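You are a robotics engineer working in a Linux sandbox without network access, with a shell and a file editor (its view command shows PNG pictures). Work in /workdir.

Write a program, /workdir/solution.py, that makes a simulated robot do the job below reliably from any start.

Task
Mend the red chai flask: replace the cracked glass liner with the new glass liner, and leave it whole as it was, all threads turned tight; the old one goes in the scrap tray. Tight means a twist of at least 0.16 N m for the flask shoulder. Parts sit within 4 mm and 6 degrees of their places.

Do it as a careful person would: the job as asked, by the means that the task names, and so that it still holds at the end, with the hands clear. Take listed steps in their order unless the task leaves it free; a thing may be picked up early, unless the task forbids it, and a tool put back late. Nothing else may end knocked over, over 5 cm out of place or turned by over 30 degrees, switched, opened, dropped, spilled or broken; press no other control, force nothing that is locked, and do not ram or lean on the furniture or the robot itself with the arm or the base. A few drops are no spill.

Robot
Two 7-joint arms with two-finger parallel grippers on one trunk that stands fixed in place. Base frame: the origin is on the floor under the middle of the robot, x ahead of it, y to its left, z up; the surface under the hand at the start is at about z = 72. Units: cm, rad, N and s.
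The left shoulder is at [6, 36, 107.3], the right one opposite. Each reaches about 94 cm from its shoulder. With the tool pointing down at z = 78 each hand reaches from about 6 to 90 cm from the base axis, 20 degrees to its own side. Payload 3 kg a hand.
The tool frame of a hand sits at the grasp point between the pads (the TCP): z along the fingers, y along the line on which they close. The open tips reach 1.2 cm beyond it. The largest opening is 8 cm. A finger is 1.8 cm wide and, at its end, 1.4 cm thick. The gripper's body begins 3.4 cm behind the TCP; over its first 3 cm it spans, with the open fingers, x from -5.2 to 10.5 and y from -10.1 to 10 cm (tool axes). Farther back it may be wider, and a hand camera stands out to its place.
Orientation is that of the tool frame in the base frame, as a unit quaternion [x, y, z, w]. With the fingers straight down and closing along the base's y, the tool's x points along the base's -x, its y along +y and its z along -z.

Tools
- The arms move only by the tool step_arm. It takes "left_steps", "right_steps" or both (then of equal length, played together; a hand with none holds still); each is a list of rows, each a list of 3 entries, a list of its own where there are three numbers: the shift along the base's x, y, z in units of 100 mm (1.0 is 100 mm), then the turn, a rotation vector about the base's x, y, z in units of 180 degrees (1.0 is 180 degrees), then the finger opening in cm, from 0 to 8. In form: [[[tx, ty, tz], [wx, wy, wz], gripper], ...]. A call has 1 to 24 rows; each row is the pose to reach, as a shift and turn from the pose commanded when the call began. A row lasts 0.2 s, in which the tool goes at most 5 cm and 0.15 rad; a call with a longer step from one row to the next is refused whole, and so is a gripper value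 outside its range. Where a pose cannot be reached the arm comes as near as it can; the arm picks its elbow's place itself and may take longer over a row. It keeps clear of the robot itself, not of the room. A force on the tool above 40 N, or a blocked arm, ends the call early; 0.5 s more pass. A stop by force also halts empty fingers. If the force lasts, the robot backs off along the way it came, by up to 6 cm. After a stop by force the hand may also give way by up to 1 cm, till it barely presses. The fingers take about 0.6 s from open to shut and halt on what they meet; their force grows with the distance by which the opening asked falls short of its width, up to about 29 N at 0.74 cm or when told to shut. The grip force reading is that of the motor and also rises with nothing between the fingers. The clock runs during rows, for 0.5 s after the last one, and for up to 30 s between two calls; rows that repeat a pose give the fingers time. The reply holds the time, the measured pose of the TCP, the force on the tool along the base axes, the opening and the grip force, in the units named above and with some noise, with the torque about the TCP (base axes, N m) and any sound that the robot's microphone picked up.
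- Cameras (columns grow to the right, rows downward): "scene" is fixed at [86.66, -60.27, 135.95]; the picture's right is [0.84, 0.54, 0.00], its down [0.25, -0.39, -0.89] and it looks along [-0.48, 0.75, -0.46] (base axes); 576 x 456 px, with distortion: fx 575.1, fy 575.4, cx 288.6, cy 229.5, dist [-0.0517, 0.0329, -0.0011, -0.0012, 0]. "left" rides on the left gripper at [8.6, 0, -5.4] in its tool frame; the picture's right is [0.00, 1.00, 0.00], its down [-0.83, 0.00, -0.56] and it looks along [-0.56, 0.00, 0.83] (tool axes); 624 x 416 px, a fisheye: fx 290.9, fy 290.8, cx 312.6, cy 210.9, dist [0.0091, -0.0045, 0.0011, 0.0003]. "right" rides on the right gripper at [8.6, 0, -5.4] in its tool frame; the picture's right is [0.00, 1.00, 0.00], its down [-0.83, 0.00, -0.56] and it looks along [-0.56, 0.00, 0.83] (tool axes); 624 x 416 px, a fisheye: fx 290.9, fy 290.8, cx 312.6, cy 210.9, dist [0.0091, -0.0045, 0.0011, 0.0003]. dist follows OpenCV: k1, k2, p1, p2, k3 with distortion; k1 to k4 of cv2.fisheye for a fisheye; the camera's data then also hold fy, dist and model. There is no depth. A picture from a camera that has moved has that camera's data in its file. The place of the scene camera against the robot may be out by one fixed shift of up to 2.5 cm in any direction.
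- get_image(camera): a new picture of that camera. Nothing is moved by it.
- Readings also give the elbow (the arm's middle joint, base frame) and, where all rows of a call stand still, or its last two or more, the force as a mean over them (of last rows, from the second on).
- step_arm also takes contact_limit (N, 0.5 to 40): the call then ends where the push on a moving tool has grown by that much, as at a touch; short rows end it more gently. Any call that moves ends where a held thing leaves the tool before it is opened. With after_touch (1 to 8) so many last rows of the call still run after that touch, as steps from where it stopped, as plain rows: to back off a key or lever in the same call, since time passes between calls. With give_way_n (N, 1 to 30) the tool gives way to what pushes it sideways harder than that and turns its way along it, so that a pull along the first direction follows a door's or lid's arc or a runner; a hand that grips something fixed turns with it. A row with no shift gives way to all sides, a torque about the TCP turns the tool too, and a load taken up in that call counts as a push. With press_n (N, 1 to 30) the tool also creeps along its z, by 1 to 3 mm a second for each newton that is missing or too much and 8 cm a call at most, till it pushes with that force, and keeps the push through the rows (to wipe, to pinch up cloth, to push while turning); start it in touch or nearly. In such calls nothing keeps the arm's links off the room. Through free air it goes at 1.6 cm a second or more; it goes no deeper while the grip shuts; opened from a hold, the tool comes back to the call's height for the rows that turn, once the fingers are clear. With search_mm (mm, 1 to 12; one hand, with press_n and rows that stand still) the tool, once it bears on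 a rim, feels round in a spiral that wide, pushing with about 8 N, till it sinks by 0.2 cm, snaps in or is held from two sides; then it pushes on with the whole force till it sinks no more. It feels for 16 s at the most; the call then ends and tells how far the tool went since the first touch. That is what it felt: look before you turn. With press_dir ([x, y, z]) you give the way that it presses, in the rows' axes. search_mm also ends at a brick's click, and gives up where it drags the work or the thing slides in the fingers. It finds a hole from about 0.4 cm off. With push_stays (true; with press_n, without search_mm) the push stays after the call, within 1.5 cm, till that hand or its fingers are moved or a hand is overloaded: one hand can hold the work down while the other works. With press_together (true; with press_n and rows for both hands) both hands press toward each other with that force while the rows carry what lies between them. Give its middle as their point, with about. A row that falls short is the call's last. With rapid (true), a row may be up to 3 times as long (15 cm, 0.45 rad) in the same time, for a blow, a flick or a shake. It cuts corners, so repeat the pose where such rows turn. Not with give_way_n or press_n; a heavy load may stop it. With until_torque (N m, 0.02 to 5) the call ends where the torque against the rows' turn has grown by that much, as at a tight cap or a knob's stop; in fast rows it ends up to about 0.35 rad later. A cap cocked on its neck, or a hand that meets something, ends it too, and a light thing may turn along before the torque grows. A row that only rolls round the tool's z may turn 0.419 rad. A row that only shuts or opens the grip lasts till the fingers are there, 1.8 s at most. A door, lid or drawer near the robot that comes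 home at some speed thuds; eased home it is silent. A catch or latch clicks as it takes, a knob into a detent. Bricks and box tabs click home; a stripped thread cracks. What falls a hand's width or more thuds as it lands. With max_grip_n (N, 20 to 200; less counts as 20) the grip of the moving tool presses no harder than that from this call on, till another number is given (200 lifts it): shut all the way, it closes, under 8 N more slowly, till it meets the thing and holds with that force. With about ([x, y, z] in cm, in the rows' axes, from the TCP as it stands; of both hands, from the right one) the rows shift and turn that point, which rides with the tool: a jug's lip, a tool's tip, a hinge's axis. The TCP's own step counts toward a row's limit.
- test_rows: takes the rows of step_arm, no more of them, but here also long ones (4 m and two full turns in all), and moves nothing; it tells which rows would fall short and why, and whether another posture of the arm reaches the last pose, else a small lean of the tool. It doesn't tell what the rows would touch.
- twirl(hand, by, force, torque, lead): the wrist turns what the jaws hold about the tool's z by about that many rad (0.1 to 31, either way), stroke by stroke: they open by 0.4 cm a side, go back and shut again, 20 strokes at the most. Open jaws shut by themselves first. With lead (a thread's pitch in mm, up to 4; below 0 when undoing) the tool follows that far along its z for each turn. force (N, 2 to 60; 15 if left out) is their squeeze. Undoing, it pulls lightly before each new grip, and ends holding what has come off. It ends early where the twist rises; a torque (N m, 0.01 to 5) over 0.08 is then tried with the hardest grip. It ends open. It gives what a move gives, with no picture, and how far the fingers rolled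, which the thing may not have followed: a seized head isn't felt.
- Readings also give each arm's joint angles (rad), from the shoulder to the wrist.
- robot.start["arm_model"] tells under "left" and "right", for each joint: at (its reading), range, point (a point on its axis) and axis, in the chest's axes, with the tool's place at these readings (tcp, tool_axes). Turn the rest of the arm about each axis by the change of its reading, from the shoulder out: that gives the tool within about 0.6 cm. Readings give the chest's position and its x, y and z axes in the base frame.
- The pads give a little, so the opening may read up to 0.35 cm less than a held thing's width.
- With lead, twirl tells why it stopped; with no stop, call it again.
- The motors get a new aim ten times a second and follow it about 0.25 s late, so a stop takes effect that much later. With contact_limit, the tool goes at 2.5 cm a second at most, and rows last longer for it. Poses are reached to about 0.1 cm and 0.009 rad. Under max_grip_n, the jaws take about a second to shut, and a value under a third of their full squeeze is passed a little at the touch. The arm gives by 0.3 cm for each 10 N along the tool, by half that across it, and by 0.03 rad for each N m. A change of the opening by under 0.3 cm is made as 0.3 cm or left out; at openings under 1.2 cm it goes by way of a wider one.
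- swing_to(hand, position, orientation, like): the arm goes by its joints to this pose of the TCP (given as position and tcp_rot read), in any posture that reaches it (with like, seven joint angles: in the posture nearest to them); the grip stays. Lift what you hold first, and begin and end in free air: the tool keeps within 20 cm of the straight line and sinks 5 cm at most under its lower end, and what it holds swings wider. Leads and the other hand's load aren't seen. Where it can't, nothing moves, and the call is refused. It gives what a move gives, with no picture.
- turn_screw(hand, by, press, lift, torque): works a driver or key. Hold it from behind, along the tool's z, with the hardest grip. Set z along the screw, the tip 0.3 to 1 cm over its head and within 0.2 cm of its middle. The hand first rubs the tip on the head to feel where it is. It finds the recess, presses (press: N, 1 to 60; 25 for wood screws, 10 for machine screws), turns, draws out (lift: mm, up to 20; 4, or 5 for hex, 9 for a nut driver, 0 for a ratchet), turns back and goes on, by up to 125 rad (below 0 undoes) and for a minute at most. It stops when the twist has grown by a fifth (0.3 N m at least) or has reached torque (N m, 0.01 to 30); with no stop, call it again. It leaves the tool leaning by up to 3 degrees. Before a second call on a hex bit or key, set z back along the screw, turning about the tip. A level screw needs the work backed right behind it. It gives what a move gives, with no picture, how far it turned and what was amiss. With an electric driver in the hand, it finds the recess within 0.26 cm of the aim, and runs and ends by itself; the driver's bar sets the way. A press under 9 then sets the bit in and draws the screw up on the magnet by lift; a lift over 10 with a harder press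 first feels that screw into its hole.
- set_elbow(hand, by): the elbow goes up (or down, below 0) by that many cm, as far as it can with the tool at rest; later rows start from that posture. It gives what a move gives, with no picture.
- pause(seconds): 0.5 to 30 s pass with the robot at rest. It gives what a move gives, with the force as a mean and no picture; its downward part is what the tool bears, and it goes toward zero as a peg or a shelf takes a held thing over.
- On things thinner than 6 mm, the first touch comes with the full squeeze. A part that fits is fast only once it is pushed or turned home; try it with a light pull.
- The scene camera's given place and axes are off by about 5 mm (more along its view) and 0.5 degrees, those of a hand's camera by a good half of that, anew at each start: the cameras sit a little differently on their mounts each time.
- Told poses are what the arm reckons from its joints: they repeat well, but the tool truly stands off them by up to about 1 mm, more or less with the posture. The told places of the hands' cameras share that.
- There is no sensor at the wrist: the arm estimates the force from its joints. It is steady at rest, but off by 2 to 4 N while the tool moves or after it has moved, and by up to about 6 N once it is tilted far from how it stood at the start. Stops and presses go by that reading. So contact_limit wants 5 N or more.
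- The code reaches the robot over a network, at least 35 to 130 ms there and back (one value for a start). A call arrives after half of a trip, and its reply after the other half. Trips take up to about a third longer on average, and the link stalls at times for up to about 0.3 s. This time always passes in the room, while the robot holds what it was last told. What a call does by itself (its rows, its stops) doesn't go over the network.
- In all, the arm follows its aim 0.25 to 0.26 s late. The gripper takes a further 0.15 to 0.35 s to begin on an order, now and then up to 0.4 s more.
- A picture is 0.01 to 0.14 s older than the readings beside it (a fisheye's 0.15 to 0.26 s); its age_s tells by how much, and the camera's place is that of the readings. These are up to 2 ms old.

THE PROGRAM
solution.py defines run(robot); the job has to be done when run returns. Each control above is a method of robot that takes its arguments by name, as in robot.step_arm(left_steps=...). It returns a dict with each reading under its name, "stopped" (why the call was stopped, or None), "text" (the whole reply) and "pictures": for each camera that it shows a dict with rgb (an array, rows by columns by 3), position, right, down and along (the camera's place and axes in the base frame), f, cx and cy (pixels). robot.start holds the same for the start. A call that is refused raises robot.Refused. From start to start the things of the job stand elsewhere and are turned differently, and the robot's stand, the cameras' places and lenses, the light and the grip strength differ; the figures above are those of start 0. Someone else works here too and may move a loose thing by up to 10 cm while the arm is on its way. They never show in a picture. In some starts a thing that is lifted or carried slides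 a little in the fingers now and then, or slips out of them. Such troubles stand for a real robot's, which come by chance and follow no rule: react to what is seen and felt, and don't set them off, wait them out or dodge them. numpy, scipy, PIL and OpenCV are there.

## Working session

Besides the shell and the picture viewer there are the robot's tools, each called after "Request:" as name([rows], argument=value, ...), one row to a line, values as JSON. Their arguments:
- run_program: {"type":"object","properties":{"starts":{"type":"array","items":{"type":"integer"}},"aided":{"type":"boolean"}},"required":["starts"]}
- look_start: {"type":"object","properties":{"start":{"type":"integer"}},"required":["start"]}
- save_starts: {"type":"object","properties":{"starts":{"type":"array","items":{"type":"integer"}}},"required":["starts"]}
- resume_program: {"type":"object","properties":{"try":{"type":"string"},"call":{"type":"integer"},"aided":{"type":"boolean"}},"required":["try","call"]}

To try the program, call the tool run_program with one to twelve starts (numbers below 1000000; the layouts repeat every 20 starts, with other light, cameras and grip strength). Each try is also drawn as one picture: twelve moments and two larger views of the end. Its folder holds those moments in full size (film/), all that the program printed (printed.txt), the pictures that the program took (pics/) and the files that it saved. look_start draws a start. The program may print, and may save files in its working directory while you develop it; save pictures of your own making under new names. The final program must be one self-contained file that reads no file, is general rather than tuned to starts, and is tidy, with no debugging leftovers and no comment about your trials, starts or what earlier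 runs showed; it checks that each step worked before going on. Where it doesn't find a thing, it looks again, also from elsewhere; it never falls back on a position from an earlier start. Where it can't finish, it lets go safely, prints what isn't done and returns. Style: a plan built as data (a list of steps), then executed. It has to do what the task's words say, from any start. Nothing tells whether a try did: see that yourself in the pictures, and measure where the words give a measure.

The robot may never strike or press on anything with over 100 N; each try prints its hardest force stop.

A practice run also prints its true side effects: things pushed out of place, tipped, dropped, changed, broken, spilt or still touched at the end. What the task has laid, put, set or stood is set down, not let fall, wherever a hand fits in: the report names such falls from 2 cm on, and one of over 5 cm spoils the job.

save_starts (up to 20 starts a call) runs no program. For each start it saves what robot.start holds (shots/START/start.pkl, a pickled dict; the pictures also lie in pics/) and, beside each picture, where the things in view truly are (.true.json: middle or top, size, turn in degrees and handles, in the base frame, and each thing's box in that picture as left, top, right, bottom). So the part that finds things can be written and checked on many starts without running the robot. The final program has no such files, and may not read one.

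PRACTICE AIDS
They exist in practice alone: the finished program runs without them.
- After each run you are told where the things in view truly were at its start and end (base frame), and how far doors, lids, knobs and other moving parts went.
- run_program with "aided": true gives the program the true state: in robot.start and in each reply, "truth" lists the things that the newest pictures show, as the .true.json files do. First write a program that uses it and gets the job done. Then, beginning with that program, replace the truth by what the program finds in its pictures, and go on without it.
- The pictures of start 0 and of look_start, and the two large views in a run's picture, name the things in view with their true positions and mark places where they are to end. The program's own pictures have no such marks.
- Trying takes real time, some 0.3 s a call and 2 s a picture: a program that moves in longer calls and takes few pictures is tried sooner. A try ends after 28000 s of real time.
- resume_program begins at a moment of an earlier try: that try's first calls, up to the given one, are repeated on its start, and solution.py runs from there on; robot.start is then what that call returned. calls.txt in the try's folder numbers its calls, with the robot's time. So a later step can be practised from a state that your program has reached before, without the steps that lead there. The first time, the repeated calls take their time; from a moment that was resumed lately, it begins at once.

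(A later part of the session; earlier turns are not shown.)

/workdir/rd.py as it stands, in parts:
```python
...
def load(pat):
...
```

```bash
cd /workdir && sed -n 680,1000p main.py; cat mk.sh; cat dbg.py; cat lg.sh
```

```text
    def take(self, hand, part):
        """From now on the gripped part is the hand's load."""
        hand.load = part
        if self.loose.pop(part, None) is None:
            self.stack.remove(part)
        hand.first_seen = hand.see_load()

    def fetch(self, hand, part, grip=None):
        self.grasp(hand, part, grip)
        self.take(hand, part)

    def carry(self, hand, place, yaw):
        """Take the load to above a place, as low as the things on the way allow even if it slides in the fingers."""
        start, share = hand.pose, np.linspace(0, 1, 50)
        end = place[:2] + hand.held_by.side * heading(yaw + 90)
        way, yaws = start[:2] + share[:, None] * (end - start[:2]), start[3] + share * (yaw - start[3])
        clear = lowest_pass(self.heights(), hand_outline(hand, way, yaws, hand.load), 1.5)
        levels = np.maximum(clear[:-1], clear[1:]).clip(TABLE + FINGERTIP + 0.5 + hand.load.height)
        levels[0] = max(levels[0], start[2])
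        levels = np.minimum(np.maximum.accumulate(levels), np.maximum.accumulate(levels[::-1])[::-1])
        for leg in np.flatnonzero(np.diff(levels, append=0)):
            z = levels[leg]
            if not (hand.move_z(z, step=1.2) and hand.move([*way[leg + 1], z, yaws[leg + 1]], step=1.8)):
                raise Failure(f"the {hand.load.name} meets something on its way")

    def lower(self, hand, place, yaw):
        """Lower the load until it rests at the place; where it bears on a rim, try a little to the side."""
        pace = 0.25 if self.on_axis(place) else 0.5
        for nudge in [np.zeros(2)] * 2 + [reach * heading(a) for reach in (0.25, 0.45) for a in range(0, 360, 90)]:
            goal = hand.pose_for(place + np.r_[nudge, 0], yaw)
            hand.move([*goal[:2], hand.position[2], *goal[3:]])
            if hand.move([*goal[:2], goal[2] + 1.3], step=pace, touch=9):
                hand.move([*goal[:2], goal[2] - 0.4], step=0.1, touch=7)
            if hand.position[2] < goal[2] + 0.35:
                return
            hand.move_z(hand.position[2] + 1.0, step=0.3)
        raise Failure(f"the {hand.load.name} does not go down to its place")

    def put(self, hand, place, seated=False):
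        """Set the load down and see it stand there."""
        part, grip = hand.load, hand.held_by
        yaw = self.yaw_at(hand, part, place, grip)
        self.carry(hand, place, yaw)
        for _ in range(4):
            self.lower(hand, place, yaw)
            if grip is RING.grip:
                hand.move_z(hand.position[2] + 0.15)        # or the opening fingertips would drag the cup
            let_go_at = hand.position + hand.rotation.apply(grip.top)
            hand.grip(grip.opening)
            hand.move_z(place[2] + part.knob + 2.5, step=0.5)
            if grip is WALL_GRIP:
                hand.grip(grip.squeeze)                     # feel whether the ring clings to the inner finger
            if not hand.gripping:
                break
        else:
            raise Failure(f"the {part.name} clings to the fingers")
        hand.release()
        if seated:
            self.stack.append(part)
        else:
            self.loose[part] = place
        error = (self.sight(hand, part) - let_go_at)[:2] @ heading(yaw + 90)
        if abs(error) < 0.3 and grip is not WALL_GRIP and abs(hand.pose[3] - yaw) < 5:
            hand.camera_shift[0] -= 0.4 * error

    def recover(self):
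        """Find a part that has slipped out of the fingers; only at its true height do two views agree on its place."""
        hand = self.loaded_hand()
        part, near = hand.load, hand.position[:2]
        hand.release()
        hand.move_z(max(hand.position[2], SEARCH_Z))
        heights = part.seat + THREAD_LENGTH * (part is SHOULDER), part.height, part.height + CUP.height
        for spot in [near] + [near + 12 * heading(angle) for angle in range(0, 360, 90)]:
            with suppress(Failure):
                views = []
                for yaw in (0, -90 * hand.sign):
                    hand.travel([*spot, SEARCH_Z], yaw)
                    views.append(hand.look())
                pairs = [[locate(view, part, np.r_[spot, TABLE + height], 15) for view in views] for height in heights]
                pairs = [(apart(a, b), (a + b) / 2) for a, b in pairs if a is not None and b is not None]
                miss, place = min(pairs, key=lambda pair: pair[0], default=(np.inf, None))
                if miss < 0.6 and not (part is CUP and all(mouth_up(view, place) for view in views)):
                    if self.on_axis(place) and part is not SHOULDER:
                        self.stack.append(part)
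                    else:
                        self.loose[part] = place
                    return
        raise Failure(f"the {part.name} has fallen and does not stand upright anywhere near")

    # The steps.

    def clear_handle(self):
        """Stand the new liner aside if the right hand needs its place."""
        hand = self.right
        place = self.sight(hand, NEW_LINER)
        if (self.corridor() & (apart(CELLS, place) < NEW_LINER.radius + 1.5)).any():
            spot = self.parking(hand, NEW_LINER, aside=15)
            self.fetch(hand, NEW_LINER)
            self.put(hand, spot)

    def hold_flask(self):
        """The right hand takes the handle from the side while the left camera watches from above."""
        hand, top = self.right, self.stack[-1]

        def pose(reach, z, pitch=HOLD_PITCH):
            return [*(self.axis + reach * heading(self.handle)), z, self.handle, pitch]

        for _ in range(3):
            self.left.rest()
            self.sight(hand, top)
            axis = self.axis
            hand.move_z(103)
            hand.opening = 4.0
            hand.follow([pose(13, 102, 60), pose(13, 99)])
            hand.move(pose(11.5, TABLE + HANDLE_HEIGHT), step=1.0, touch=12)
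            self.sight(self.left, top)
            if apart(self.axis, axis) < 0.7 and hand.move(pose(HANDLE_REACH, TABLE + HANDLE_HEIGHT), step=0.5, touch=10):
                hand.grip(0)
                if abs(hand.width - HANDLE_WIDTH) < 0.3:
                    self.held = True
                    self.sight(self.left, top)
                    return
            self.let_go()
        raise Failure("the handle cannot be gripped")

    def let_go(self):
        hand = self.right
        self.left.rest()
        if self.held:                                       # the flask may have swivelled about its handle
            self.handle = bearing(hand.position[:2] - self.axis)
        hand.grip(4.0)
        self.held = False
        yaw = hand.pose[3]
        back = hand.position[:2] + 5 * heading(yaw)
        hand.move(back, step=1.5)
        hand.follow([[*back, 99, yaw, HOLD_PITCH], [*back, 102, yaw, 60], [*back, 103, 0, 90]])

    def take_off_cup(self):
        hand = self.left
        self.fetch(hand, CUP)
        if self.on_axis(hand.position):
            hand.grip(0)
            clear = hand.position[2] + 1.5
            if not any(hand.move_z(clear, step=0.2) for _ in range(3)):
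                raise Failure("the cup does not come off")
            hand.grip(CUP.grip.squeeze)
        self.put(hand, self.parking(hand, CUP))

    def take_off_shoulder(self):
        hand = self.left
        for _ in range(3):
            self.grasp(hand, SHOULDER)
            if self.on_axis(hand.position):
                hand.twirl(by=-16, force=25, lead=-THREAD_PITCH_MM)
                hand.grip(SHOULDER.grip.squeeze)
            if hand.move_z(hand.position[2] + 1.2, step=0.15, touch=10):
                self.take(hand, SHOULDER)
                self.put(hand, self.parking(hand, SHOULDER))
                return
        raise Failure("the shoulder does not come off")

    def take_off_ring(self):
        """The ring waits on top of the cup, where the hand can get at it again."""
        hand = self.left
        self.sight(hand, CUP)
        self.fetch(hand, RING, WALL_GRIP if RING in self.loose else RING.grip)
        self.put(hand, self.place_of(CUP) + [0, 0, RING.height])

    def find_tray_again(self, hand):
        self.tray = find_tray([hand.look()], self.tray[0], 12) or self.tray
        return np.r_[self.tray[0][:2], TABLE + TRAY_FLOOR + OLD_LINER.height]

    def scrap_old_liner(self):
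        hand = self.left
        for _ in range(4):
            hand.travel([*self.tray[0][:2], TRAVEL_Z], 0)
            place = self.find_tray_again(hand)
            if apart(self.sight(hand, OLD_LINER), place) < 2:
                return
            self.fetch(hand, OLD_LINER)
            self.carry(hand, place, self.yaw_at(hand, OLD_LINER, place, NECK_GRIP))
            self.put(hand, self.find_tray_again(hand))
        raise Failure("the cracked liner is not in the scrap tray")

    def insert_new_liner(self):
        hand = self.right
        if NEW_LINER in self.stack:
            return
        self.sight(hand, CASING)
        self.fetch(hand, NEW_LINER)
        self.carry(hand, self.axis + [0, -11], 0)
        hand.move_z(TABLE + CASING.seat + NEW_LINER.height + 1.7, step=1.0)
        seen = locate(hand.look(), CASING, self.seat_of(CASING), 12)
        if seen is not None and apart(seen, self.axis) > 0.5:
            self.axis = seen[:2]
        self.put(hand, self.seat_of(NEW_LINER), seated=True)

    def put_on_ring(self):
        hand = self.left
        for _ in range(4):
            self.sight(hand, CASING if RING in self.stack else NEW_LINER)
            neck = self.seat_of(RING)
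            if RING not in self.stack:
                self.fetch(hand, RING, WALL_GRIP)
                self.put(hand, neck, seated=True)
            pose, support = fit(hand.look(), RING, self.seat_of(RING), np.diag([0.25, 0.25, 0.15, 0.15, 0.15]))
            if support > 0.5 and np.hypot(*pose[3:]) < 0.1 and apart(pose, neck) < 0.6:
                return
            self.take_off_ring()
        raise Failure("the seal ring does not sit flat on the neck")

    def screw_on_shoulder(self):
        hand = self.left
        for _ in range(3):
            if not self.on_axis(self.place_of(SHOULDER)):
                self.sight(hand, CASING)
                self.fetch(hand, SHOULDER)
                self.put(hand, self.seat_of(SHOULDER) + [0, 0, THREAD_LENGTH])
            self.sight(hand, SHOULDER)
            before = fit_height(hand.look(), SHOULDER, self.loose[SHOULDER])[0]
            self.grasp(hand, SHOULDER)
            del self.loose[SHOULDER]
            self.stack.append(SHOULDER)
            stops = [hand.twirl(by=by, force=20, lead=THREAD_PITCH_MM, torque=TIGHT_TORQUE) for by in (20, 8)]
            hand.release()
            place = self.sight(hand, SHOULDER)
            sunk = before[2] - fit_height(hand.look(), SHOULDER, place)[0][2]
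            if "torque" in stops[-1] and sunk > THREAD_LENGTH / 2:
                return
            self.take_off_shoulder()
        raise Failure("the shoulder does not screw down tight")

    def push_on_cup(self):
        hand = self.left
        if CUP not in self.stack:
            self.fetch(hand, CUP)
            self.put(hand, self.seat_of(CUP), seated=True)
        top = self.sight(hand, CUP) + [0, 0, FINGERTIP]
        hand.opening = 1.5
        hand.move(top + [0, 0, 1.2], step=1.0)
        hand.heard = ""
        for force in (8, 18, 27, 36):
            hand.move([*top[:2], max(top[2] - 1.6, hand.position[2] - 2.2)], step=0.1, touch=force)
            if "snap" in hand.heard:
                break
        else:
            raise Failure("the cup does not snap on")
        hand.opening = OPEN
        self.sight(hand, CUP)

    def finish(self):
        """See that all still stands as it was left, and take the hands away."""
        self.right.rest()
        self.scrap_old_liner()
        self.sight(self.left, CUP)
        self.left.rest()

    # Working through the plan.

    def attempt(self, step):
        """Do a step; begin it afresh when a part has slipped or would not go to its place."""
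        for _ in range(6):
            try:
                if hand := self.loaded_hand():
                    self.put(hand, self.parking(hand, hand.load))
                return step(self)
            except Failure as trouble:
                if not self.loaded_hand():
                    raise
                print(f"Trying again, as {trouble}.")
                if isinstance(trouble, Dropped):
                    self.recover()
        raise Failure("every try has failed")

    def give_up(self, troubles):
        """Set down whatever is held and take the hands away, as far as that can be done."""
        for hand in (self.left, self.right):
            with suppress(*troubles):
                if hand.load:
                    self.put(hand, self.parking(hand, hand.load))
            with suppress(*troubles):
                if hand.load:
                    hand.move_z(TABLE + FINGERTIP, step=0.3, touch=8)
            with suppress(*troubles):
                if hand.pose[4] < 45:
                    self.let_go()
                hand.release()
                hand.rest()


PLAN = [
    ("find the flask, the new liner and the scrap tray", Job.survey),
    ("clear the way to the handle", Job.clear_handle),
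    ("hold the flask by its handle", Job.hold_flask),
    ("take the cup off", Job.take_off_cup),
    ("unscrew the shoulder", Job.take_off_shoulder),
    ("take the seal ring off", Job.take_off_ring),
    ("put the cracked liner in the scrap tray", Job.scrap_old_liner),
    ("let go of the handle", Job.let_go),
    ("put the new liner in", Job.insert_new_liner),
    ("hold the flask again", Job.hold_flask),
    ("put the seal ring back", Job.put_on_ring),
    ("screw the shoulder on tight", Job.screw_on_shoulder),
    ("push the cup on", Job.push_on_cup),
    ("let go of the flask", Job.let_go),
    ("check the work and take the hands away", Job.finish),
]


def run(robot):
    job = Job(robot)
    for index, (_, step) in enumerate(PLAN):
        try:
            job.attempt(step)
        except (Failure, robot.Refused) as trouble:
            job.give_up((Failure, robot.Refused))
            print(f"Stopped, as {trouble}. Not done: " + "; ".join(name for name, _ in PLAN[index:]) + ".")
            return
    print("The flask is mended.")
#!/bin/bash
cat main.py dbg.py "$@" > solution.py && python3 -c "import ast;ast.parse(open('solution.py').read())"


# ================= debug wrapper (not part of the final program)
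import pickle as _pk, sys as _sys, traceback as _tb
_NAMES = {"casing": "flask casing", "cup": "red flask cup", "shoulder": "flask shoulder", "seal ring": "seal ring",
          "cracked liner": "cracked glass liner", "new liner": "new glass liner"}
_L = dict(lines=[], pics=[], n=0, t=0, truth={})
def _log(*a):
    _L['lines'].append(f"{_L['n']:3d} {_L['t']:6.1f} " + ' '.join(str(x) for x in a))
def _f(v, k=2):
    return 'None' if v is None else '[' + ' '.join(f'{x:.{k}f}' for x in np.ravel(v)) + ']'
def _true_top(part, truth):
    for t in truth or []:
        if t['name'] == _NAMES[part.name]:
            c = np.array(t['centre'], float); c[2] = t['foot_top_z'][1]
            if part.name == 'casing': c[:2] -= 2.0 * heading(t['yaw'])
            return c
def _stack():
    f = _sys._getframe(2); out = []
    while f:
        if isinstance(f.f_locals.get('self'), Job) and not f.f_code.co_name.startswith('<'): out.append(f.f_code.co_name)
        f = f.f_back
    return '/'.join(out[::-1])
class _Spy:
    def __init__(s, r): s.r = r; s.start = r.start; s.Refused = r.Refused; s.last = dict(r.start)
    def __getattr__(s, name):
        def call(**kw):
            rep = getattr(s.r, name)(**kw); _L['n'] += 1; s.last.update(rep); _L['t'] = s.last['time_s']
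            if name == 'get_image':
                h = kw['camera']; pic = rep['pictures'][h]; truth = rep.get('truth') or []
                _L['pics'].append(dict(n=_L['n'], hand=h, tag=_stack(), truth=truth, pic={k: v for k, v in pic.items() if k != 'rgb'},
                                       pos=s.last.get(h + '_position'), rot=s.last.get(h + '_tcp_rot'), width=s.last.get(h + '_gripper_width')))
                _L['now'] = truth
                for t in truth:
                    o = _L['truth'].get(t['name'])
                    if o and 'centre' in t and (np.linalg.norm(np.array(o['centre']) - t['centre']) > 0.25 or abs(o.get('tilt', 0) - t.get('tilt', 0)) > 1):
                        _log('      T', t['name'], o['centre'], '->', t['centre'], 'yaw', t.get('yaw'), 'tilt', t.get('tilt'))
                        _L['truth'][t['name']] = t
                    if not o: _L['truth'][t['name']] = t
            else:
                h = kw.get('hand') or ('left' if 'left_steps' in kw else 'right')
                extra = {k: v for k, v in kw.items() if not k.endswith('_steps') and k != 'hand'}
                said = [l for l in rep['text'].split('\n') if not l.startswith(('left', 'right', 'chest', 'time', 'stopped', 'stops so far'))]
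                _log(_stack(), h[0], '' if name == 'step_arm' else name, _f(rep[h + '_position']), 'w', rep[h + '_gripper_width'], rep[h + '_grip_force'],
                     'F', _f(rep[h + '_ft_force'], 0), extra or '', ('STOP ' + rep['stopped'][:90]) if rep['stopped'] else '', said or '')
            return rep
        return call
_locate = locate
def locate(view, part, near, reach):
    p = _locate(view, part, near, reach); t = _true_top(part, _L.get('now'))
    e = _L['pics'][-1]; e['part'] = part.name; e['near'] = near; e['reach'] = reach; e['found'] = p
    _log('   locate', part.name, _f(p), 'err', _f(None if p is None or t is None else p - t),
         'sup %.2f' % (0 if p is None else rim_support(view, part, np.r_[p, 0, 0][None])[0]))
    return p
_look = Hand.look
def _look2(self):
    v = _look(self); _L['pics'][-1].update(shift=self.camera_shift.copy(), load=self.load and self.load.name)
    return v
_call = Hand.call
def _call2(self, control, **kw):
    try:
        return _call(self, control, **kw)
    finally:
        if self.load and _SPY_LOAD:
            _L['extra'] = _L.get('extra', 0) + 1
            _look2(self); _L['pics'][-1]['spy'] = True
            t = _true_top(self.load, _L.get('now')); tt = [x for x in _L.get('now') or [] if x['name'] == _NAMES[self.load.name]]
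            if t is not None:
                off = t - self.position - self.rotation.apply(self.held_by.top)
                if np.linalg.norm(off) > 0.3 or tt[0]['tilt'] > 1: _log('   INHAND', self.load.name, _f(off), 'tilt', tt[0]['tilt'])
Hand.call = _call2
_SPY_LOAD = False
_pose_for = Hand.pose_for
def _pose_for2(self, place, yaw):
    g = _pose_for(self, place, yaw); t = _true_top(self.load, _L.get('now')); tt = [x for x in _L.get('now') or [] if x['name'] == _NAMES[self.load.name]]
    est = attitude(*g[3:]).inv().apply(place - g[:3]) - self.held_by.top
    off = None if t is None else self.rotation.inv().apply(t - self.position) - self.held_by.top
    if est.any() and np.linalg.norm(est) > 0.01 or g[4] != 90 or off is not None and (np.linalg.norm(off) > 0.3 or tt[0]['tilt'] > 1):
        _log('   INHAND', self.load.name, 'est', _f(est), 'pitch %.1f' % g[4], 'true', _f(off), 'tilt', tt and tt[0]['tilt'])
    return g
Hand.pose_for = _pose_for2
Hand.look = _look2
_RESUME = None
_STATES = []
_PARTS = {p.name: p for p in (CASING, CUP, SHOULDER, RING, OLD_LINER, NEW_LINER)}
def _save(job, name):
    d = {k: v for k, v in vars(job).items() if k not in ('left', 'right', 'stack', 'loose')}
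    _STATES.append(dict(step=name, n=_L['n'], d=d, stack=[p.name for p in job.stack], loose={p.name: v for p, v in job.loose.items()},
                        hands={h.side: (h.camera_shift.copy(), h.opening) for h in (job.left, job.right)}))
def _load(job, st):
    vars(job).update(st['d']); job.stack = [_PARTS[n] for n in st['stack']]; job.loose = {_PARTS[n]: v for n, v in st['loose'].items()}
    if isinstance(job.tray, list): job.tray = tuple(job.tray)
    for h in (job.left, job.right): h.camera_shift, h.opening = st['hands'][h.side]
    _L['n'] = st['n']
def _wrap(name, step):
    def f(job, *a):
        if _L.get('state'): _load(job, _L.pop('state'))
        _save(job, name); _log('=====', name); step(job, *a)
    return f
_run = run
def run(robot):
    import time; t0 = time.time()
    if _RESUME:
        st = [x for x in _pk.load(open(_RESUME[0] + '/states.pkl', 'rb')) if x['n'] == _RESUME[1]][-1]
        _L['state'] = st
        if len(_RESUME) == 2: PLAN[:] = PLAN[[p[0] for p in PLAN].index(st['step']):]
    PLAN[:] = [(p[0], _wrap(p[0], p[1]), *p[2:]) for p in PLAN]
    try:
        _run(_Spy(robot))
    except Exception:
        _tb.print_exc(file=_sys.stdout)
    finally:
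        _log('real time', round(time.time() - t0), 'cpu', round(time.process_time()))
        open('log.txt', 'w').write('\n'.join(_L['lines']) + '\n')
        _pk.dump(_L['pics'], open('pics.pkl', 'wb')); _pk.dump(_STATES, open('states.pkl', 'wb'))
#!/bin/bash
# lg.sh RUN FROM TO : compact log
awk -v a=${2:-0} -v b=${3:-9999} '$1>=a && $1<=b' runs/$1*/log.txt | sed -e 's/insert_new_liner/ins/;s/take_off_/off_/;s/clear_handle/clr/;s/hold_flask/hold/;s/scrap_old_liner/scrap/;s/put_on_ring/ring/;s/screw_on_shoulder/screw/;s/push_on_cup/cup/' -e "s/{'contact_limit': \([0-9]*\)}/L\1/;s/stopped in row \([0-9]*\) ([a-z]* hand): /r\1 /;s/the force on the tool changed.*/touch/" | tr -s ' ' | cut -c1-${4:-170}
```

```bash
cd /workdir && ls runs | tail -45 | tr '\n' ' '; cat t19.py; cat tools.py
```

```text
029_start34 030_start47 030_start48 030_start49 030_start50 030_start51 030_start52 030_start53 030_start54 030_start55 030_start56 030_start57 030_start58 031_start54 032_start47 033_start47 034_start59 034_start60 034_start61 034_start62 034_start63 034_start64 034_start65 034_start66 034_start67 034_start68 034_start69 034_start70 035_start59 036_start59 037_start54 038_start54 039_start71 040_start72 040_start73 040_start74 040_start75 040_start76 040_start77 040_start78 040_start79 040_start80 040_start81 040_start82 040_start83 import sys
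from rd import *
for d in sorted(glob.glob('runs/'+sys.argv[1]+'*')):
    P=load(d[5:]);s=d[5:]
    def rel(e,n):
        t=truth(e,n);c=top(e,'casing')
        if t is None or c is None: return None
        return f"{np.round(np.array(t['centre'])-[*c[:2],0],1)} t{t['tilt']}"
    def last(n,tag):
        r=[rel(e,n) for e in P if e['tag'].startswith(tag) and rel(e,n) and not e.get('load')]
        return r[-1] if r else None
    print(s,'| liner',last('new liner','put_on_ring'),'| ring',last('seal ring','screw_on_shoulder/sight'),'| stopper0',last('flask stopper','take_off_shoulder/grasp'),'| stopper',last('flask stopper','screw_on_shoulder'),'| sh',last('shoulder','screw_on_shoulder'))
import cv2,numpy as np,sys
def sheet(paths,out,cols=3,scale=1.0,labels=None):
    ims=[cv2.imread(p) if isinstance(p,str) else p for p in paths]
    ims=[cv2.resize(i,None,fx=scale,fy=scale,interpolation=cv2.INTER_CUBIC if scale>1 else cv2.INTER_AREA) for i in ims]
    h=max(i.shape[0] for i in ims);w=max(i.shape[1] for i in ims)
    rows=(len(ims)+cols-1)//cols
    S=np.zeros((rows*h,cols*w,3),np.uint8)
    for k,i in enumerate(ims):
        i=i.copy()
        l=labels[k] if labels else (paths[k][-28:] if isinstance(paths[k],str) else str(k))
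        cv2.putText(i,l,(4,14),0,0.45,(0,0,0),3);cv2.putText(i,l,(4,14),0,0.45,(0,255,255),1)
        S[k//cols*h:k//cols*h+i.shape[0],k%cols*w:k%cols*w+i.shape[1]]=i
    cv2.imwrite(out,S)
```

```bash
cd /workdir && for d in runs/03[3-9]* runs/04*; do if [ -f $d/log.txt ]; then echo -n "$d: "; echo -n "shoulder lowers $(grep -c 'screw_on_shoulder/put/lower.*contact_limit.: 9' $d/log.txt) "; echo -n "ring $(grep -c 'put_on_ring/put/lower.*contact_limit.: 9' $d/log.txt) "; echo -n "liner $(grep -c 'insert_new_liner/put/lower.*contact_limit.: 9' $d/log.txt) "; echo "cup $(grep -c 'push_on_cup/put/lower.*contact_limit.: 9' $d/log.txt)"; fi; done
```

```text
runs/033_start47: shoulder lowers 2 ring 1 liner 3 cup 2
runs/034_start59: shoulder lowers 2 ring 1 liner 3 cup 2
runs/034_start60: shoulder lowers 2 ring 1 liner 3 cup 2
runs/034_start61: shoulder lowers 2 ring 1 liner 3 cup 2
runs/034_start62: shoulder lowers 2 ring 1 liner 3 cup 2
runs/034_start63: shoulder lowers 2 ring 1 liner 3 cup 2
runs/034_start64: shoulder lowers 2 ring 1 liner 3 cup 2
runs/034_start65: shoulder lowers 7 ring 1 liner 3 cup 2
runs/034_start66: shoulder lowers 2 ring 1 liner 3 cup 2
runs/034_start67: shoulder lowers 2 ring 1 liner 3 cup 5
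runs/034_start68: shoulder lowers 2 ring 1 liner 3 cup 2
runs/034_start69: shoulder lowers 2 ring 2 liner 3 cup 2
runs/034_start70: shoulder lowers 2 ring 1 liner 3 cup 2
runs/035_start59: shoulder lowers 0 ring 0 liner 0 cup 0
runs/036_start59: shoulder lowers 0 ring 0 liner 0 cup 0
runs/037_start54: shoulder lowers 0 ring 0 liner 0 cup 0
runs/038_start54: shoulder lowers 0 ring 0 liner 0 cup 0
runs/039_start71: shoulder lowers 2 ring 1 liner 3 cup 2
runs/040_start72: shoulder lowers 2 ring 1 liner 3 cup 2
runs/040_start73: shoulder lowers 7 ring 1 liner 3 cup 2
runs/040_start74: shoulder lowers 2 ring 1 liner 3 cup 2
runs/040_start75: shoulder lowers 4 ring 1 liner 3 cup 2
runs/040_start76: shoulder lowers 7 ring 3 liner 3 cup 2
runs/040_start77: shoulder lowers 2 ring 1 liner 3 cup 2
runs/040_start78: shoulder lowers 2 ring 1 liner 3 cup 2
runs/040_start79: shoulder lowers 2 ring 1 liner 3 cup 2
runs/040_start80: shoulder lowers 2 ring 1 liner 3 cup 2
runs/040_start81: shoulder lowers 2 ring 1 liner 3 cup 2
runs/040_start82: shoulder lowers 2 ring 1 liner 3 cup 2
runs/040_start83: shoulder lowers 3 ring 1 liner 3 cup 2
```

```bash
cd /workdir && for s in 034_start65 040_start76 034_start64; do echo "== $s"; a=$(grep -n '===== screw' runs/$s/log.txt | cut -d: -f1); sed -n "$a,\$p" runs/$s/log.txt | grep -v 'carry' | sed -e 's/screw_on_shoulder/screw/;s/attempt\///' -e "s/{'contact_limit': \([0-9]*\)}/L\1/;s/stopped in row \([0-9]*\) ([a-z]* hand): /r\1 /;s/the force on the tool changed.*/touch/" | tr -s ' ' | cut -c1-130 | grep -E 'lower|locate|INHAND| T ' | head -42; done
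```

```text
== 034_start65
298 541.7 locate casing [44.19 3.05 86.00] err [-0.21 0.05 0.00] sup 0.49
302 548.2 locate shoulder [58.08 16.96 79.40] err [-0.02 -0.14 -0.00] sup 0.94
332 585.8 T flask stopper [58.1, 17.1, 79.6] -> [44.0, 3.0, 100.6] yaw -89.0 tilt 1
332 585.8 T flask shoulder [58.1, 17.1, 75.7] -> [44.1, 2.9, 96.7] yaw -89.0 tilt 1
333 587.2 screw/put/lower l [44.19 3.11 99.28] w 5.48 17.2 F [-1 0 -0] 
334 592.6 screw/put/lower l [44.22 3.05 93.56] w 5.48 17.4 F [-1 -2 -2] L9 
335 593.8 screw/put/lower l [44.21 2.98 92.99] w 5.48 17.2 F [-2 -1 -0] L9 
336 597.0 screw/put/lower l [44.13 3.03 92.25] w 5.48 17.3 F [-2 -2 0] L7 STOP r13 touch
337 598.5 screw/put/lower l [44.15 3.00 93.20] w 5.48 17.5 F [-3 -1 -1] 
338 598.5 T flask stopper [44.0, 3.0, 100.6] -> [44.0, 3.0, 94.6] yaw -89.0 tilt 1
338 598.5 T flask shoulder [44.1, 2.9, 96.7] -> [44.0, 3.0, 90.6] yaw -89.0 tilt 1
339 600.0 screw/put/lower l [44.22 3.08 93.26] w 5.48 17.3 F [-2 -2 -2] 
340 601.1 screw/put/lower l [44.22 3.07 92.95] w 5.48 17.6 F [-0 -3 -2] L9 
341 603.9 screw/put/lower l [44.19 3.04 92.28] w 5.48 17.4 F [1 -0 -1] L7 STOP r11 touch
342 605.5 screw/put/lower l [44.15 3.05 93.31] w 5.48 17.5 F [-1 -2 -2] 
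344 606.9 screw/put/lower l [44.38 3.04 93.22] w 5.48 17.2 F [-2 -0 -4] 
345 607.9 screw/put/lower l [44.52 3.06 93.06] w 5.48 17.1 F [-1 -1 -4] L9 
346 611.0 screw/put/lower l [44.42 3.01 92.17] w 5.48 17.6 F [-1 -1 0] L7 STOP r13 touch
347 612.5 screw/put/lower l [44.44 3.01 93.13] w 5.48 17.5 F [-0 -1 -3] 
348 612.5 T flask stopper [44.0, 3.0, 94.6] -> [44.3, 3.0, 94.5] yaw -89.0 tilt 0
348 612.5 T flask shoulder [44.0, 3.0, 90.6] -> [44.3, 3.0, 90.6] yaw -89.0 tilt 0
349 614.0 screw/put/lower l [44.21 3.39 93.15] w 5.48 17.4 F [-2 -0 -2] 
350 615.0 screw/put/lower l [44.18 3.25 92.97] w 5.48 17.3 F [-2 -2 -4] L9 
351 617.8 screw/put/lower l [44.24 3.21 92.26] w 5.48 17.7 F [-1 -1 1] L7 STOP r11 touch
352 619.3 screw/put/lower l [44.17 3.24 93.27] w 5.48 17.7 F [-0 1 -2] 
353 619.3 T flask stopper [44.3, 3.0, 94.5] -> [44.0, 3.2, 94.6] yaw -89.0 tilt 1
353 619.3 T flask shoulder [44.3, 3.0, 90.6] -> [44.1, 3.2, 90.7] yaw -89.0 tilt 1
354 620.8 screw/put/lower l [43.96 3.13 93.22] w 5.48 17.8 F [-1 -1 -4] 
355 621.9 screw/put/lower l [43.91 3.04 93.01] w 5.48 17.5 F [0 -1 -3] L9 
356 624.8 screw/put/lower l [44.03 3.01 92.28] w 5.48 17.5 F [-0 1 -0] L7 STOP r11 touch
357 626.4 screw/put/lower l [43.89 2.99 93.28] w 5.48 17.7 F [-1 2 -3] 
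358 626.4 T flask stopper [44.0, 3.2, 94.6] -> [43.8, 3.0, 94.7] yaw -89.0 tilt 0
358 626.4 T flask shoulder [44.1, 3.2, 90.7] -> [43.8, 3.0, 90.7] yaw -89.0 tilt 0
359 627.8 screw/put/lower l [44.23 2.79 93.35] w 5.48 17.4 F [-1 0 -3] 
360 629.0 screw/put/lower l [44.21 2.78 92.95] w 5.48 17.1 F [-1 -0 0] L9 
361 632.8 screw/put/lower l [44.25 2.84 91.84] w 5.48 17.5 F [-0 -0 2] L7 STOP r16 touch
365 638.4 T flask stopper [43.8, 3.0, 94.7] -> [44.2, 2.8, 93.2] yaw -85.0 tilt 7
365 638.4 T flask shoulder [43.8, 3.0, 90.7] -> [44.2, 2.9, 89.1] yaw -88.0 tilt 0
365 638.4 locate shoulder [44.07 2.95 92.78] err [-0.13 0.05 -0.12] sup 0.86
366 638.4 locate shoulder [44.08 2.86 92.78] err [-0.12 -0.04 -0.12] sup 0.85
368 638.4 locate shoulder [44.08 2.86 92.78] err [-0.12 -0.04 -0.12] sup 0.85
380 718.9 T flask stopper [44.2, 2.8, 93.2] -> [44.4, 2.9, 92.3] yaw -87.0 tilt 0
== 040_start76
304 568.1 locate casing [44.24 3.01 86.00] err None sup 0.45
308 572.9 locate shoulder [32.31 9.57 79.40] err None sup 1.03
331 605.0 screw/put/lower l [44.25 2.97 99.33] w 5.49 19.6 F [-0 -0 0] 
332 610.4 screw/put/lower l [44.24 3.03 93.59] w 5.49 19.3 F [-0 -1 1] L9 
333 611.6 screw/put/lower l [44.23 3.03 92.99] w 5.49 19.5 F [-0 -1 -1] L9 
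334 614.9 screw/put/lower l [44.21 2.93 92.17] w 5.49 19.3 F [-1 -0 0] L7 STOP r13 touch
335 616.5 screw/put/lower l [44.23 3.01 93.22] w 5.49 19.6 F [0 -0 -0] 
337 618.4 screw/put/lower l [44.23 3.01 93.21] w 5.49 19.5 F [0 -1 -0] 
338 619.4 screw/put/lower l [44.22 3.01 93.02] w 5.49 19.5 F [0 -1 0] L9 
339 622.5 screw/put/lower l [44.21 2.91 92.25] w 5.49 19.5 F [0 0 2] L7 STOP r12 touch
340 624.1 screw/put/lower l [44.19 3.03 93.29] w 5.49 20.4 F [1 -0 0] 
342 626.0 screw/put/lower l [44.52 3.02 93.16] w 5.49 19.9 F [-1 -1 -1] 
343 627.0 screw/put/lower l [44.54 3.00 93.09] w 5.49 19.4 F [-1 -1 -1] L9 
344 630.4 screw/put/lower l [44.47 2.93 92.24] w 5.49 19.7 F [-1 1 0] L7 STOP r14 touch
345 632.0 screw/put/lower l [44.46 2.96 93.24] w 5.49 19.7 F [-0 1 -1] 
347 634.0 screw/put/lower l [44.22 3.30 93.27] w 5.49 19.7 F [-0 0 -0] 
348 635.2 screw/put/lower l [44.24 3.29 92.91] w 5.49 19.7 F [-1 1 -0] L9 
349 638.0 screw/put/lower l [44.25 3.22 92.33] w 5.49 20.1 F [0 -0 2] L7 STOP r11 touch
350 639.6 screw/put/lower l [44.22 3.21 93.37] w 5.49 19.9 F [-0 0 -0] 
352 641.5 screw/put/lower l [44.01 3.12 93.38] w 5.49 19.7 F [-1 1 -0] 
353 642.8 screw/put/lower l [44.06 2.92 92.98] w 5.49 19.9 F [-2 1 -0] L9 
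354 645.7 screw/put/lower l [44.01 2.96 92.40] w 5.49 20.1 F [-1 0 -0] L7 STOP r12 touch
355 647.4 screw/put/lower l [43.99 2.94 93.44] w 5.49 19.5 F [-1 -1 -2] 
357 649.3 screw/put/lower l [44.28 2.78 93.41] w 5.49 19.5 F [-0 0 -1] 
358 650.5 screw/put/lower l [44.15 2.79 92.92] w 5.49 20.0 F [0 0 -1] L9 
359 654.1 screw/put/lower l [44.23 2.81 91.87] w 5.49 19.3 F [-0 1 2] L7 STOP r15 touch
363 659.8 locate shoulder [44.19 2.86 92.78] err None sup 0.90
364 659.8 locate shoulder [44.19 2.84 92.78] err None sup 0.88
366 659.8 locate shoulder [44.19 2.85 92.78] err None sup 0.88
378 742.2 locate shoulder [44.55 2.80 92.00] err None sup 0.87
382 748.0 locate cup [72.92 15.17 77.90] err None sup 0.88
403 781.3 push_on_cup/put/lower l [44.58 2.76 101.44] w 6.21 19.7 F [-2 0 -1] 
404 786.7 push_on_cup/put/lower l [44.52 2.79 95.71] w 6.21 20.1 F [0 -0 0] L9 
405 789.1 push_on_cup/put/lower l [44.60 2.83 93.59] w 6.21 19.6 F [0 0 1] L9 
406 793.0 push_on_cup/put/lower l [44.62 2.82 92.51] w 6.21 20.3 F [-0 -2 1] L7 STOP r16 touch
410 798.5 locate cup [44.60 2.81 94.70] err None sup 0.77
411 798.5 locate cup [44.62 2.83 94.70] err None sup 0.79
417 812.6 locate cup [44.53 2.81 94.70] err None sup 0.74
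428 834.4 locate cracked liner [47.17 19.22 89.60] err None sup 0.93
431 838.4 locate cup [44.62 2.81 94.70] err None sup 0.78
== 034_start64
284 514.0 locate casing [49.57 3.01 86.00] err [-0.03 0.01 0.00] sup 0.49
288 520.5 locate shoulder [73.04 16.92 79.40] err [0.04 -0.08 -0.00] sup 0.92
308 548.5 T flask stopper [73.0, 17.0, 79.6] -> [49.6, 2.9, 100.7] yaw -87.0 tilt 0
308 548.5 T flask shoulder [73.0, 17.0, 75.7] -> [49.6, 3.0, 96.7] yaw -87.0 tilt 0
309 549.9 screw/put/lower l [49.58 3.05 99.29] w 5.47 20.2 F [1 -1 1] 
310 555.3 screw/put/lower l [49.57 2.98 93.56] w 5.47 20.2 F [-0 -0 1] L9 
311 556.4 screw/put/lower l [49.50 3.01 93.06] w 5.47 20.2 F [0 -0 2] L9 
312 560.7 screw/put/lower l [49.61 2.99 91.69] w 5.47 20.6 F [-0 1 1] L7 STOP r18 touch
316 566.1 T flask stopper [49.6, 2.9, 100.7] -> [49.5, 3.0, 93.1] yaw -87.0 tilt 0
316 566.1 T flask shoulder [49.6, 3.0, 96.7] -> [49.6, 3.0, 89.1] yaw -87.0 tilt 0
316 566.1 locate shoulder [49.58 2.95 92.78] err [-0.02 -0.05 -0.02] sup 0.73
317 566.1 locate shoulder [49.61 2.91 92.78] err [0.01 -0.09 -0.02] sup 0.79
319 566.1 locate shoulder [49.60 2.93 92.78] err [-0.00 -0.07 -0.02] sup 0.78
331 647.0 T new glass liner [49.5, 3.0, 81.2] -> [49.8, 3.2, 81.2] yaw -38.0 tilt 0
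331 647.0 T seal ring [49.5, 3.0, 89.6] -> [49.8, 3.2, 89.6] yaw -89.0 tilt 0
331 647.0 T flask stopper [49.5, 3.0, 93.1] -> [49.9, 3.1, 92.3] yaw -91.0 tilt 0
331 647.0 T flask shoulder [49.6, 3.0, 89.1] -> [49.9, 3.1, 88.3] yaw -91.0 tilt 0
331 647.0 T flask casing [49.5, 1.0, 79.0] -> [49.9, 1.1, 79.0] yaw -90.0 tilt 0
331 647.0 locate shoulder [49.95 3.03 92.00] err [0.05 -0.07 0.00] sup 0.79
335 650.9 locate cup [40.01 18.34 77.90] err [0.11 -0.06 -0.00] sup 0.81
351 675.2 T red flask cup [39.9, 18.5, 74.9] -> [49.9, 3.0, 100.9] yaw -86.0 tilt 0
352 676.7 push_on_cup/put/lower l [49.96 2.98 101.51] w 6.21 20.7 F [0 -0 0] 
353 682.1 push_on_cup/put/lower l [49.97 3.07 95.73] w 6.21 20.8 F [0 0 2] L9 
354 684.4 push_on_cup/put/lower l [49.94 3.02 93.56] w 6.21 20.8 F [-0 -2 0] L9 
355 688.2 push_on_cup/put/lower l [49.99 3.03 92.51] w 6.21 20.3 F [-0 -1 2] L7 STOP r16 touch
359 693.5 T red flask cup [49.9, 3.0, 100.9] -> [49.9, 3.0, 91.9] yaw -86.0 tilt 0
359 693.5 locate cup [49.98 3.04 94.70] err [0.08 0.04 -0.10] sup 0.87
360 693.5 locate cup [49.98 2.99 94.70] err [0.08 -0.01 -0.10] sup 0.85
365 704.0 locate cup [50.00 3.00 94.70] err [0.10 -0.10 0.00] sup 0.80
375 723.0 locate cracked liner [56.43 21.83 89.60] err [0.03 -0.07 0.00] sup 0.90
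378 726.2 locate cup [50.00 2.96 94.70] err [0.10 -0.14 0.00] sup 0.78
```

```bash
cd /workdir && python3 t19.py 034; cat rd.py
```

```text
034_start59 | liner [-0.2 -0.1 81.2] t0 | ring [ 0.   0.  89.6] t0 | stopper0 [-0.1  0.  92.3] t0 | stopper [-0.1  0.1 92.3] t0 | sh [ 0.   0.  88.3] t0
034_start60 | liner [ 0.   0.2 81.2] t0 | ring [ 0.1  0.2 89.6] t0 | stopper0 [ 0.   0.  92.3] t0 | stopper [-0.   0.1 92.3] t0 | sh [-0.   0.  88.3] t0
034_start61 | liner [ 0.   0.  81.2] t0 | ring [-0.   0.1 89.6] t0 | stopper0 [ 0.   0.  92.3] t0 | stopper [ 0.1  0.1 92.3] t0 | sh [ 0.1  0.  88.3] t0
034_start62 | liner [ 0.1 -0.1 81.2] t0 | ring [ 0.1  0.1 89.6] t0 | stopper0 [ 0.1  0.  92.3] t0 | stopper [ 0.1  0.  92.3] t0 | sh [ 0.1  0.  88.3] t0
034_start63 | liner [ 0.   0.  81.2] t0 | ring [-0.   0.  89.6] t0 | stopper0 [ 0.   0.  92.3] t0 | stopper [-0.1  0.  92.3] t0 | sh [-0.   0.  88.3] t0
034_start64 | liner [-0.1  0.  81.2] t0 | ring [-0.1  0.1 89.6] t0 | stopper0 [ 0.   0.  92.3] t0 | stopper [ 0.   0.  92.3] t0 | sh [ 0.   0.  88.3] t0
034_start65 | liner [-0.1  0.  81.2] t0 | ring [-0.2  0.1 89.6] t0 | stopper0 [-0.   0.  92.3] t0 | stopper [ 0.   0.1 92.3] t0 | sh [ 0.   0.  88.3] t0
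034_start66 | liner [ 0.1  0.1 81.2] t0 | ring [-0.1  0.1 89.6] t0 | stopper0 [ 0.  -0.1 92.3] t0 | stopper [-0.1  0.  92.3] t0 | sh [-0.1  0.  88.3] t0
034_start67 | liner [-0.2 -0.1 81.2] t0 | ring [-0.   0.  89.6] t0 | stopper0 [ 0.1  0.  92.3] t0 | stopper [-0.   0.1 92.3] t0 | sh [-0.   0.  88.3] t0
034_start68 | liner [ 0.   0.  81.2] t0 | ring [ 0.1  0.1 89.6] t0 | stopper0 [ 0.   0.  92.3] t0 | stopper [-0.   0.  92.3] t0 | sh [-0.   0.  88.3] t0
034_start69 | liner [-0.1  0.  81.2] t0 | ring [ 0.1  0.  89.6] t0 | stopper0 [ 0.   0.1 92.3] t0 | stopper [ 0.1  0.  92.3] t0 | sh [-0.   0.  88.3] t0
034_start70 | liner [ 0.1  0.  81.2] t0 | ring [-0.1  0.1 89.6] t0 | stopper0 [-0.1  0.  92.3] t0 | stopper [-0.1  0.  92.3] t0 | sh [ 0.   0.  88.3] t0
import pickle,glob,types,numpy as np,cv2
from main import *
NAMES = {"casing": "flask casing", "cup": "red flask cup", "shoulder": "flask shoulder", "seal ring": "seal ring","cracked liner": "cracked glass liner", "new liner": "new glass liner"}
PARTS = {p.name: p for p in (CASING, CUP, SHOULDER, RING, OLD_LINER, NEW_LINER)}
def load(pat):
    out=[]
    for d in sorted(glob.glob('runs/'+pat+'*')):
        try: P=pickle.load(open(d+'/pics.pkl','rb'))
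        except FileNotFoundError: continue
        F=sorted(glob.glob(d+'/pics/*.png'),key=lambda f:int(f.split('/')[-1].split('_')[0]))[-len(P):]
        for e,f in zip(P,F):
            assert f.endswith(e['hand']+'.png'),(f,e['n'])
            e['file']=f;e['run']=d[5:];out.append(e)
    return out
def view(e):
    return View({**e['pic'],'rgb':cv2.imread(e['file'])[:,:,::-1]},types.SimpleNamespace(camera_shift=e['shift']))
def truth(e,name):
    for t in e['truth']:
        if t['name']==NAMES.get(name,name): return t
def top(e,name):
    t=truth(e,name)
    if t is None: return None
    c=np.array(t['centre'],float);c[2]=t['foot_top_z'][1]
    if name=='casing': c[:2]-=2*heading(t['yaw'])
    if name=='shoulder' or name=='seal ring' or 1: return c
def draw(e,part,pose,im=None,col=(0,255,0)):
    v=view(e);im=cv2.imread(e['file']) if im is None else im
    pose=np.pad(pose,(0,5-len(pose)));ax=np.r_[pose[3:],1];ax/=np.linalg.norm(ax)
    t=v.eye-pose[:3];t-=ax*(t@ax);t/=np.linalg.norm(t)
    for r,d,a,b in part.rims:
        for an in np.radians(np.arange(a,b,10)):
            u=v.pixels(pose[:3]-d*ax+r*(np.cos(an)*t+np.sin(an)*np.cross(ax,t)));cv2.circle(im,(int(round(u[0])),int(round(u[1]))),0,col,1)
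    return im
```

```bash
cd /workdir && cat > t20.py <<'EOF'
from rd import *
P=load('034_start65')
for e in P:
    if e['n'] in (298,332,338,348,365,380):
        print(e['n'],e['tag'][-30:],np.round(e['pos'],2))
        for t in e['truth']:
            if t['name'] in ('flask stopper','flask shoulder','seal ring','new glass liner','flask casing'):
                print('   ',t['name'],t['centre'],t.get('size'),t.get('foot_top_z'),t.get('yaw'),t.get('tilt'))
EOF
python3 t20.py; for s in 040_start73 040_start75 040_start83; do echo "== $s"; a=$(grep -n '===== screw' runs/$s/log.txt | cut -d: -f1); sed -n "$a,\$p" runs/$s/log.txt | grep -v 'carry' | sed -e 's/screw_on_shoulder/screw/;s/attempt\///' -e "s/{'contact_limit': \([0-9]*\)}/L\1/;s/stopped in row \([0-9]*\) ([a-z]* hand): /r\1 /;s/the force on the tool changed.*/touch/" | tr -s ' ' | cut -c1-130 | grep -E 'screw/put/lower.*L7|locate (casing|shoulder)|INHAND' | head -20; done
```

```text
298 screw_on_shoulder/sight [44.03  3.04 94.27]
    new glass liner [44.3, 3.0, 81.2] [5.8, 5.5, 17.2] [72.6, 89.8] -66.0 0
    seal ring [44.2, 3.0, 89.6] [4.5, 4.3, 1.3] [88.9, 90.2] -88.0 0
    flask stopper [58.1, 17.1, 79.6] [3.2, 3.2, 3.3] [78.0, 81.3] 179.0 0
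    flask shoulder [58.1, 17.1, 75.7] [7.5, 7.3, 7.4] [72.0, 79.4] 179.0 0
    flask casing [44.4, 1.0, 79.0] [11.2, 7.2, 14.0] [72.0, 86.0] -90.0 0
332 screw_on_shoulder/put/lower [44.21  2.98 99.22]
    new glass liner [44.3, 3.0, 81.2] [5.8, 5.5, 17.2] [72.6, 89.8] -66.0 0
    seal ring [44.2, 3.0, 89.6] [4.5, 4.3, 1.3] [88.9, 90.2] -88.0 0
    flask stopper [44.0, 3.0, 100.6] [3.2, 3.2, 3.3] [98.9, 102.3] -89.0 1
    flask shoulder [44.1, 2.9, 96.7] [7.5, 7.3, 7.4] [92.9, 100.4] -89.0 1
    flask casing [44.4, 1.0, 79.0] [11.2, 7.2, 14.0] [72.0, 86.0] -90.0 0
338 screw_on_shoulder/put/lower [44.15  3.   93.2 ]
    new glass liner [44.3, 3.0, 81.2] [5.8, 5.5, 17.2] [72.6, 89.8] -66.0 0
    seal ring [44.2, 3.0, 89.6] [4.5, 4.3, 1.3] [88.9, 90.2] -88.0 0
    flask stopper [44.0, 3.0, 94.6] [3.2, 3.2, 3.3] [92.9, 96.3] -89.0 1
    flask shoulder [44.0, 3.0, 90.6] [7.5, 7.3, 7.4] [86.9, 94.4] -89.0 1
    flask casing [44.4, 1.0, 79.0] [11.2, 7.2, 14.0] [72.0, 86.0] -90.0 0
348 screw_on_shoulder/put/lower [44.44  3.01 93.13]
    new glass liner [44.2, 3.0, 81.2] [5.8, 5.5, 17.2] [72.6, 89.8] -66.0 0
    seal ring [44.2, 3.0, 89.6] [4.5, 4.3, 1.3] [88.9, 90.2] -87.0 0
    flask stopper [44.3, 3.0, 94.5] [3.2, 3.2, 3.3] [92.9, 96.2] -89.0 0
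    flask shoulder [44.3, 3.0, 90.6] [7.5, 7.3, 7.4] [86.8, 94.3] -89.0 0
    flask casing [44.4, 1.0, 79.0] [11.2, 7.2, 14.0] [72.0, 86.0] -90.0 0
365 screw_on_shoulder/put/sight [ 44.15   3.09 101.08]
    new glass liner [44.1, 3.0, 81.2] [5.8, 5.5, 17.2] [72.6, 89.9] -56.0 0
    seal ring [44.1, 2.9, 89.6] [4.5, 4.3, 1.3] [88.9, 90.2] -78.0 0
    flask stopper [44.2, 2.8, 93.2] [3.2, 3.2, 3.3] [91.3, 95.1] -85.0 7
    flask shoulder [44.2, 2.9, 89.1] [7.5, 7.3, 7.4] [85.4, 92.9] -88.0 0
    flask casing [44.3, 0.9, 79.0] [11.2, 7.2, 14.0] [72.0, 86.1] -89.0 0
380 screw_on_shoulder/sight [ 44.31   3.04 100.31]
    new glass liner [44.2, 2.9, 81.2] [5.8, 5.5, 17.2] [72.6, 89.8] -58.0 0
    seal ring [44.2, 2.9, 89.6] [4.5, 4.3, 1.3] [88.9, 90.2] -80.0 0
    flask stopper [44.4, 2.9, 92.3] [3.2, 3.2, 3.3] [90.6, 93.9] -87.0 0
    flask shoulder [44.4, 2.8, 88.3] [7.5, 7.3, 7.4] [84.6, 92.0] -90.0 0
    flask casing [44.4, 0.8, 79.0] [11.2, 7.2, 14.0] [72.0, 86.0] -90.0 0
== 040_start73
279 554.0 locate casing [49.44 3.31 86.00] err None sup 0.50
283 560.1 locate shoulder [77.36 20.02 79.40] err None sup 0.82
307 602.2 screw/put/lower l [49.46 3.26 92.28] w 5.47 18.4 F [-1 0 1] L7 STOP r12 touch
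312 609.9 screw/put/lower l [49.45 3.30 92.29] w 5.47 18.4 F [-1 0 2] L7 STOP r11 touch
317 618.6 screw/put/lower l [49.80 3.18 92.04] w 5.47 18.0 F [0 1 2] L7 STOP r16 touch
319 620.3 INHAND shoulder est [-0.18 -0.00 -0.01] pitch 95.2 true None tilt []
322 626.3 screw/put/lower l [49.41 3.47 92.23] w 5.47 18.2 F [-1 2 2] L7 STOP r12 touch
324 627.9 INHAND shoulder est [-0.19 -0.00 -0.02] pitch 95.0 true None tilt []
327 634.0 screw/put/lower l [49.13 3.32 92.28] w 5.47 18.3 F [-0 -0 3] L7 STOP r11 touch
329 635.6 INHAND shoulder est [-0.19 0.00 -0.02] pitch 95.0 true None tilt []
332 643.0 screw/put/lower l [49.32 3.06 91.68] w 5.47 18.1 F [-2 -0 2] L7 STOP r18 touch
336 648.9 locate shoulder [49.45 3.16 92.78] err None sup 0.85
337 648.9 locate shoulder [49.46 3.11 92.78] err None sup 0.85
339 648.9 locate shoulder [49.46 3.11 92.78] err None sup 0.85
351 731.4 locate shoulder [49.52 3.11 92.00] err None sup 0.85
== 040_start75
258 484.4 locate casing [54.64 13.04 86.00] err None sup 0.45
262 489.9 locate shoulder [80.47 30.58 79.40] err None sup 0.83
290 533.4 screw/put/lower l [54.63 13.06 92.15] w 5.47 19.1 F [2 -1 1] L7 STOP r13 touch
295 540.9 screw/put/lower l [54.72 13.03 92.14] w 5.47 18.9 F [1 1 1] L7 STOP r13 touch
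300 548.9 screw/put/lower l [54.83 13.02 91.73] w 5.47 18.9 F [-1 0 1] L7 STOP r16 touch
304 554.4 locate shoulder [54.87 13.00 92.78] err None sup 0.69
305 554.4 locate shoulder [54.82 12.99 92.78] err None sup 0.70
307 554.4 locate shoulder [54.82 13.01 92.78] err None sup 0.70
319 635.5 locate shoulder [54.90 12.90 92.00] err None sup 0.75
== 040_start83
290 546.8 locate casing [59.65 7.97 86.00] err None sup 0.50
294 552.2 locate shoulder [45.96 28.99 79.40] err None sup 0.83
316 591.6 screw/put/lower l [59.64 7.90 92.12] w 5.3 17.8 F [-0 -1 1] L7 STOP r14 touch
321 600.6 screw/put/lower l [59.63 7.89 91.75] w 5.3 17.1 F [-0 2 -1] L7 STOP r18 touch
325 606.2 locate shoulder [59.61 7.93 92.78] err None sup 0.86
326 606.2 locate shoulder [59.63 7.90 92.78] err None sup 0.88
328 606.2 locate shoulder [59.64 7.91 92.78] err None sup 0.87
340 687.9 locate shoulder [59.85 7.87 92.00] err None sup 0.87
```

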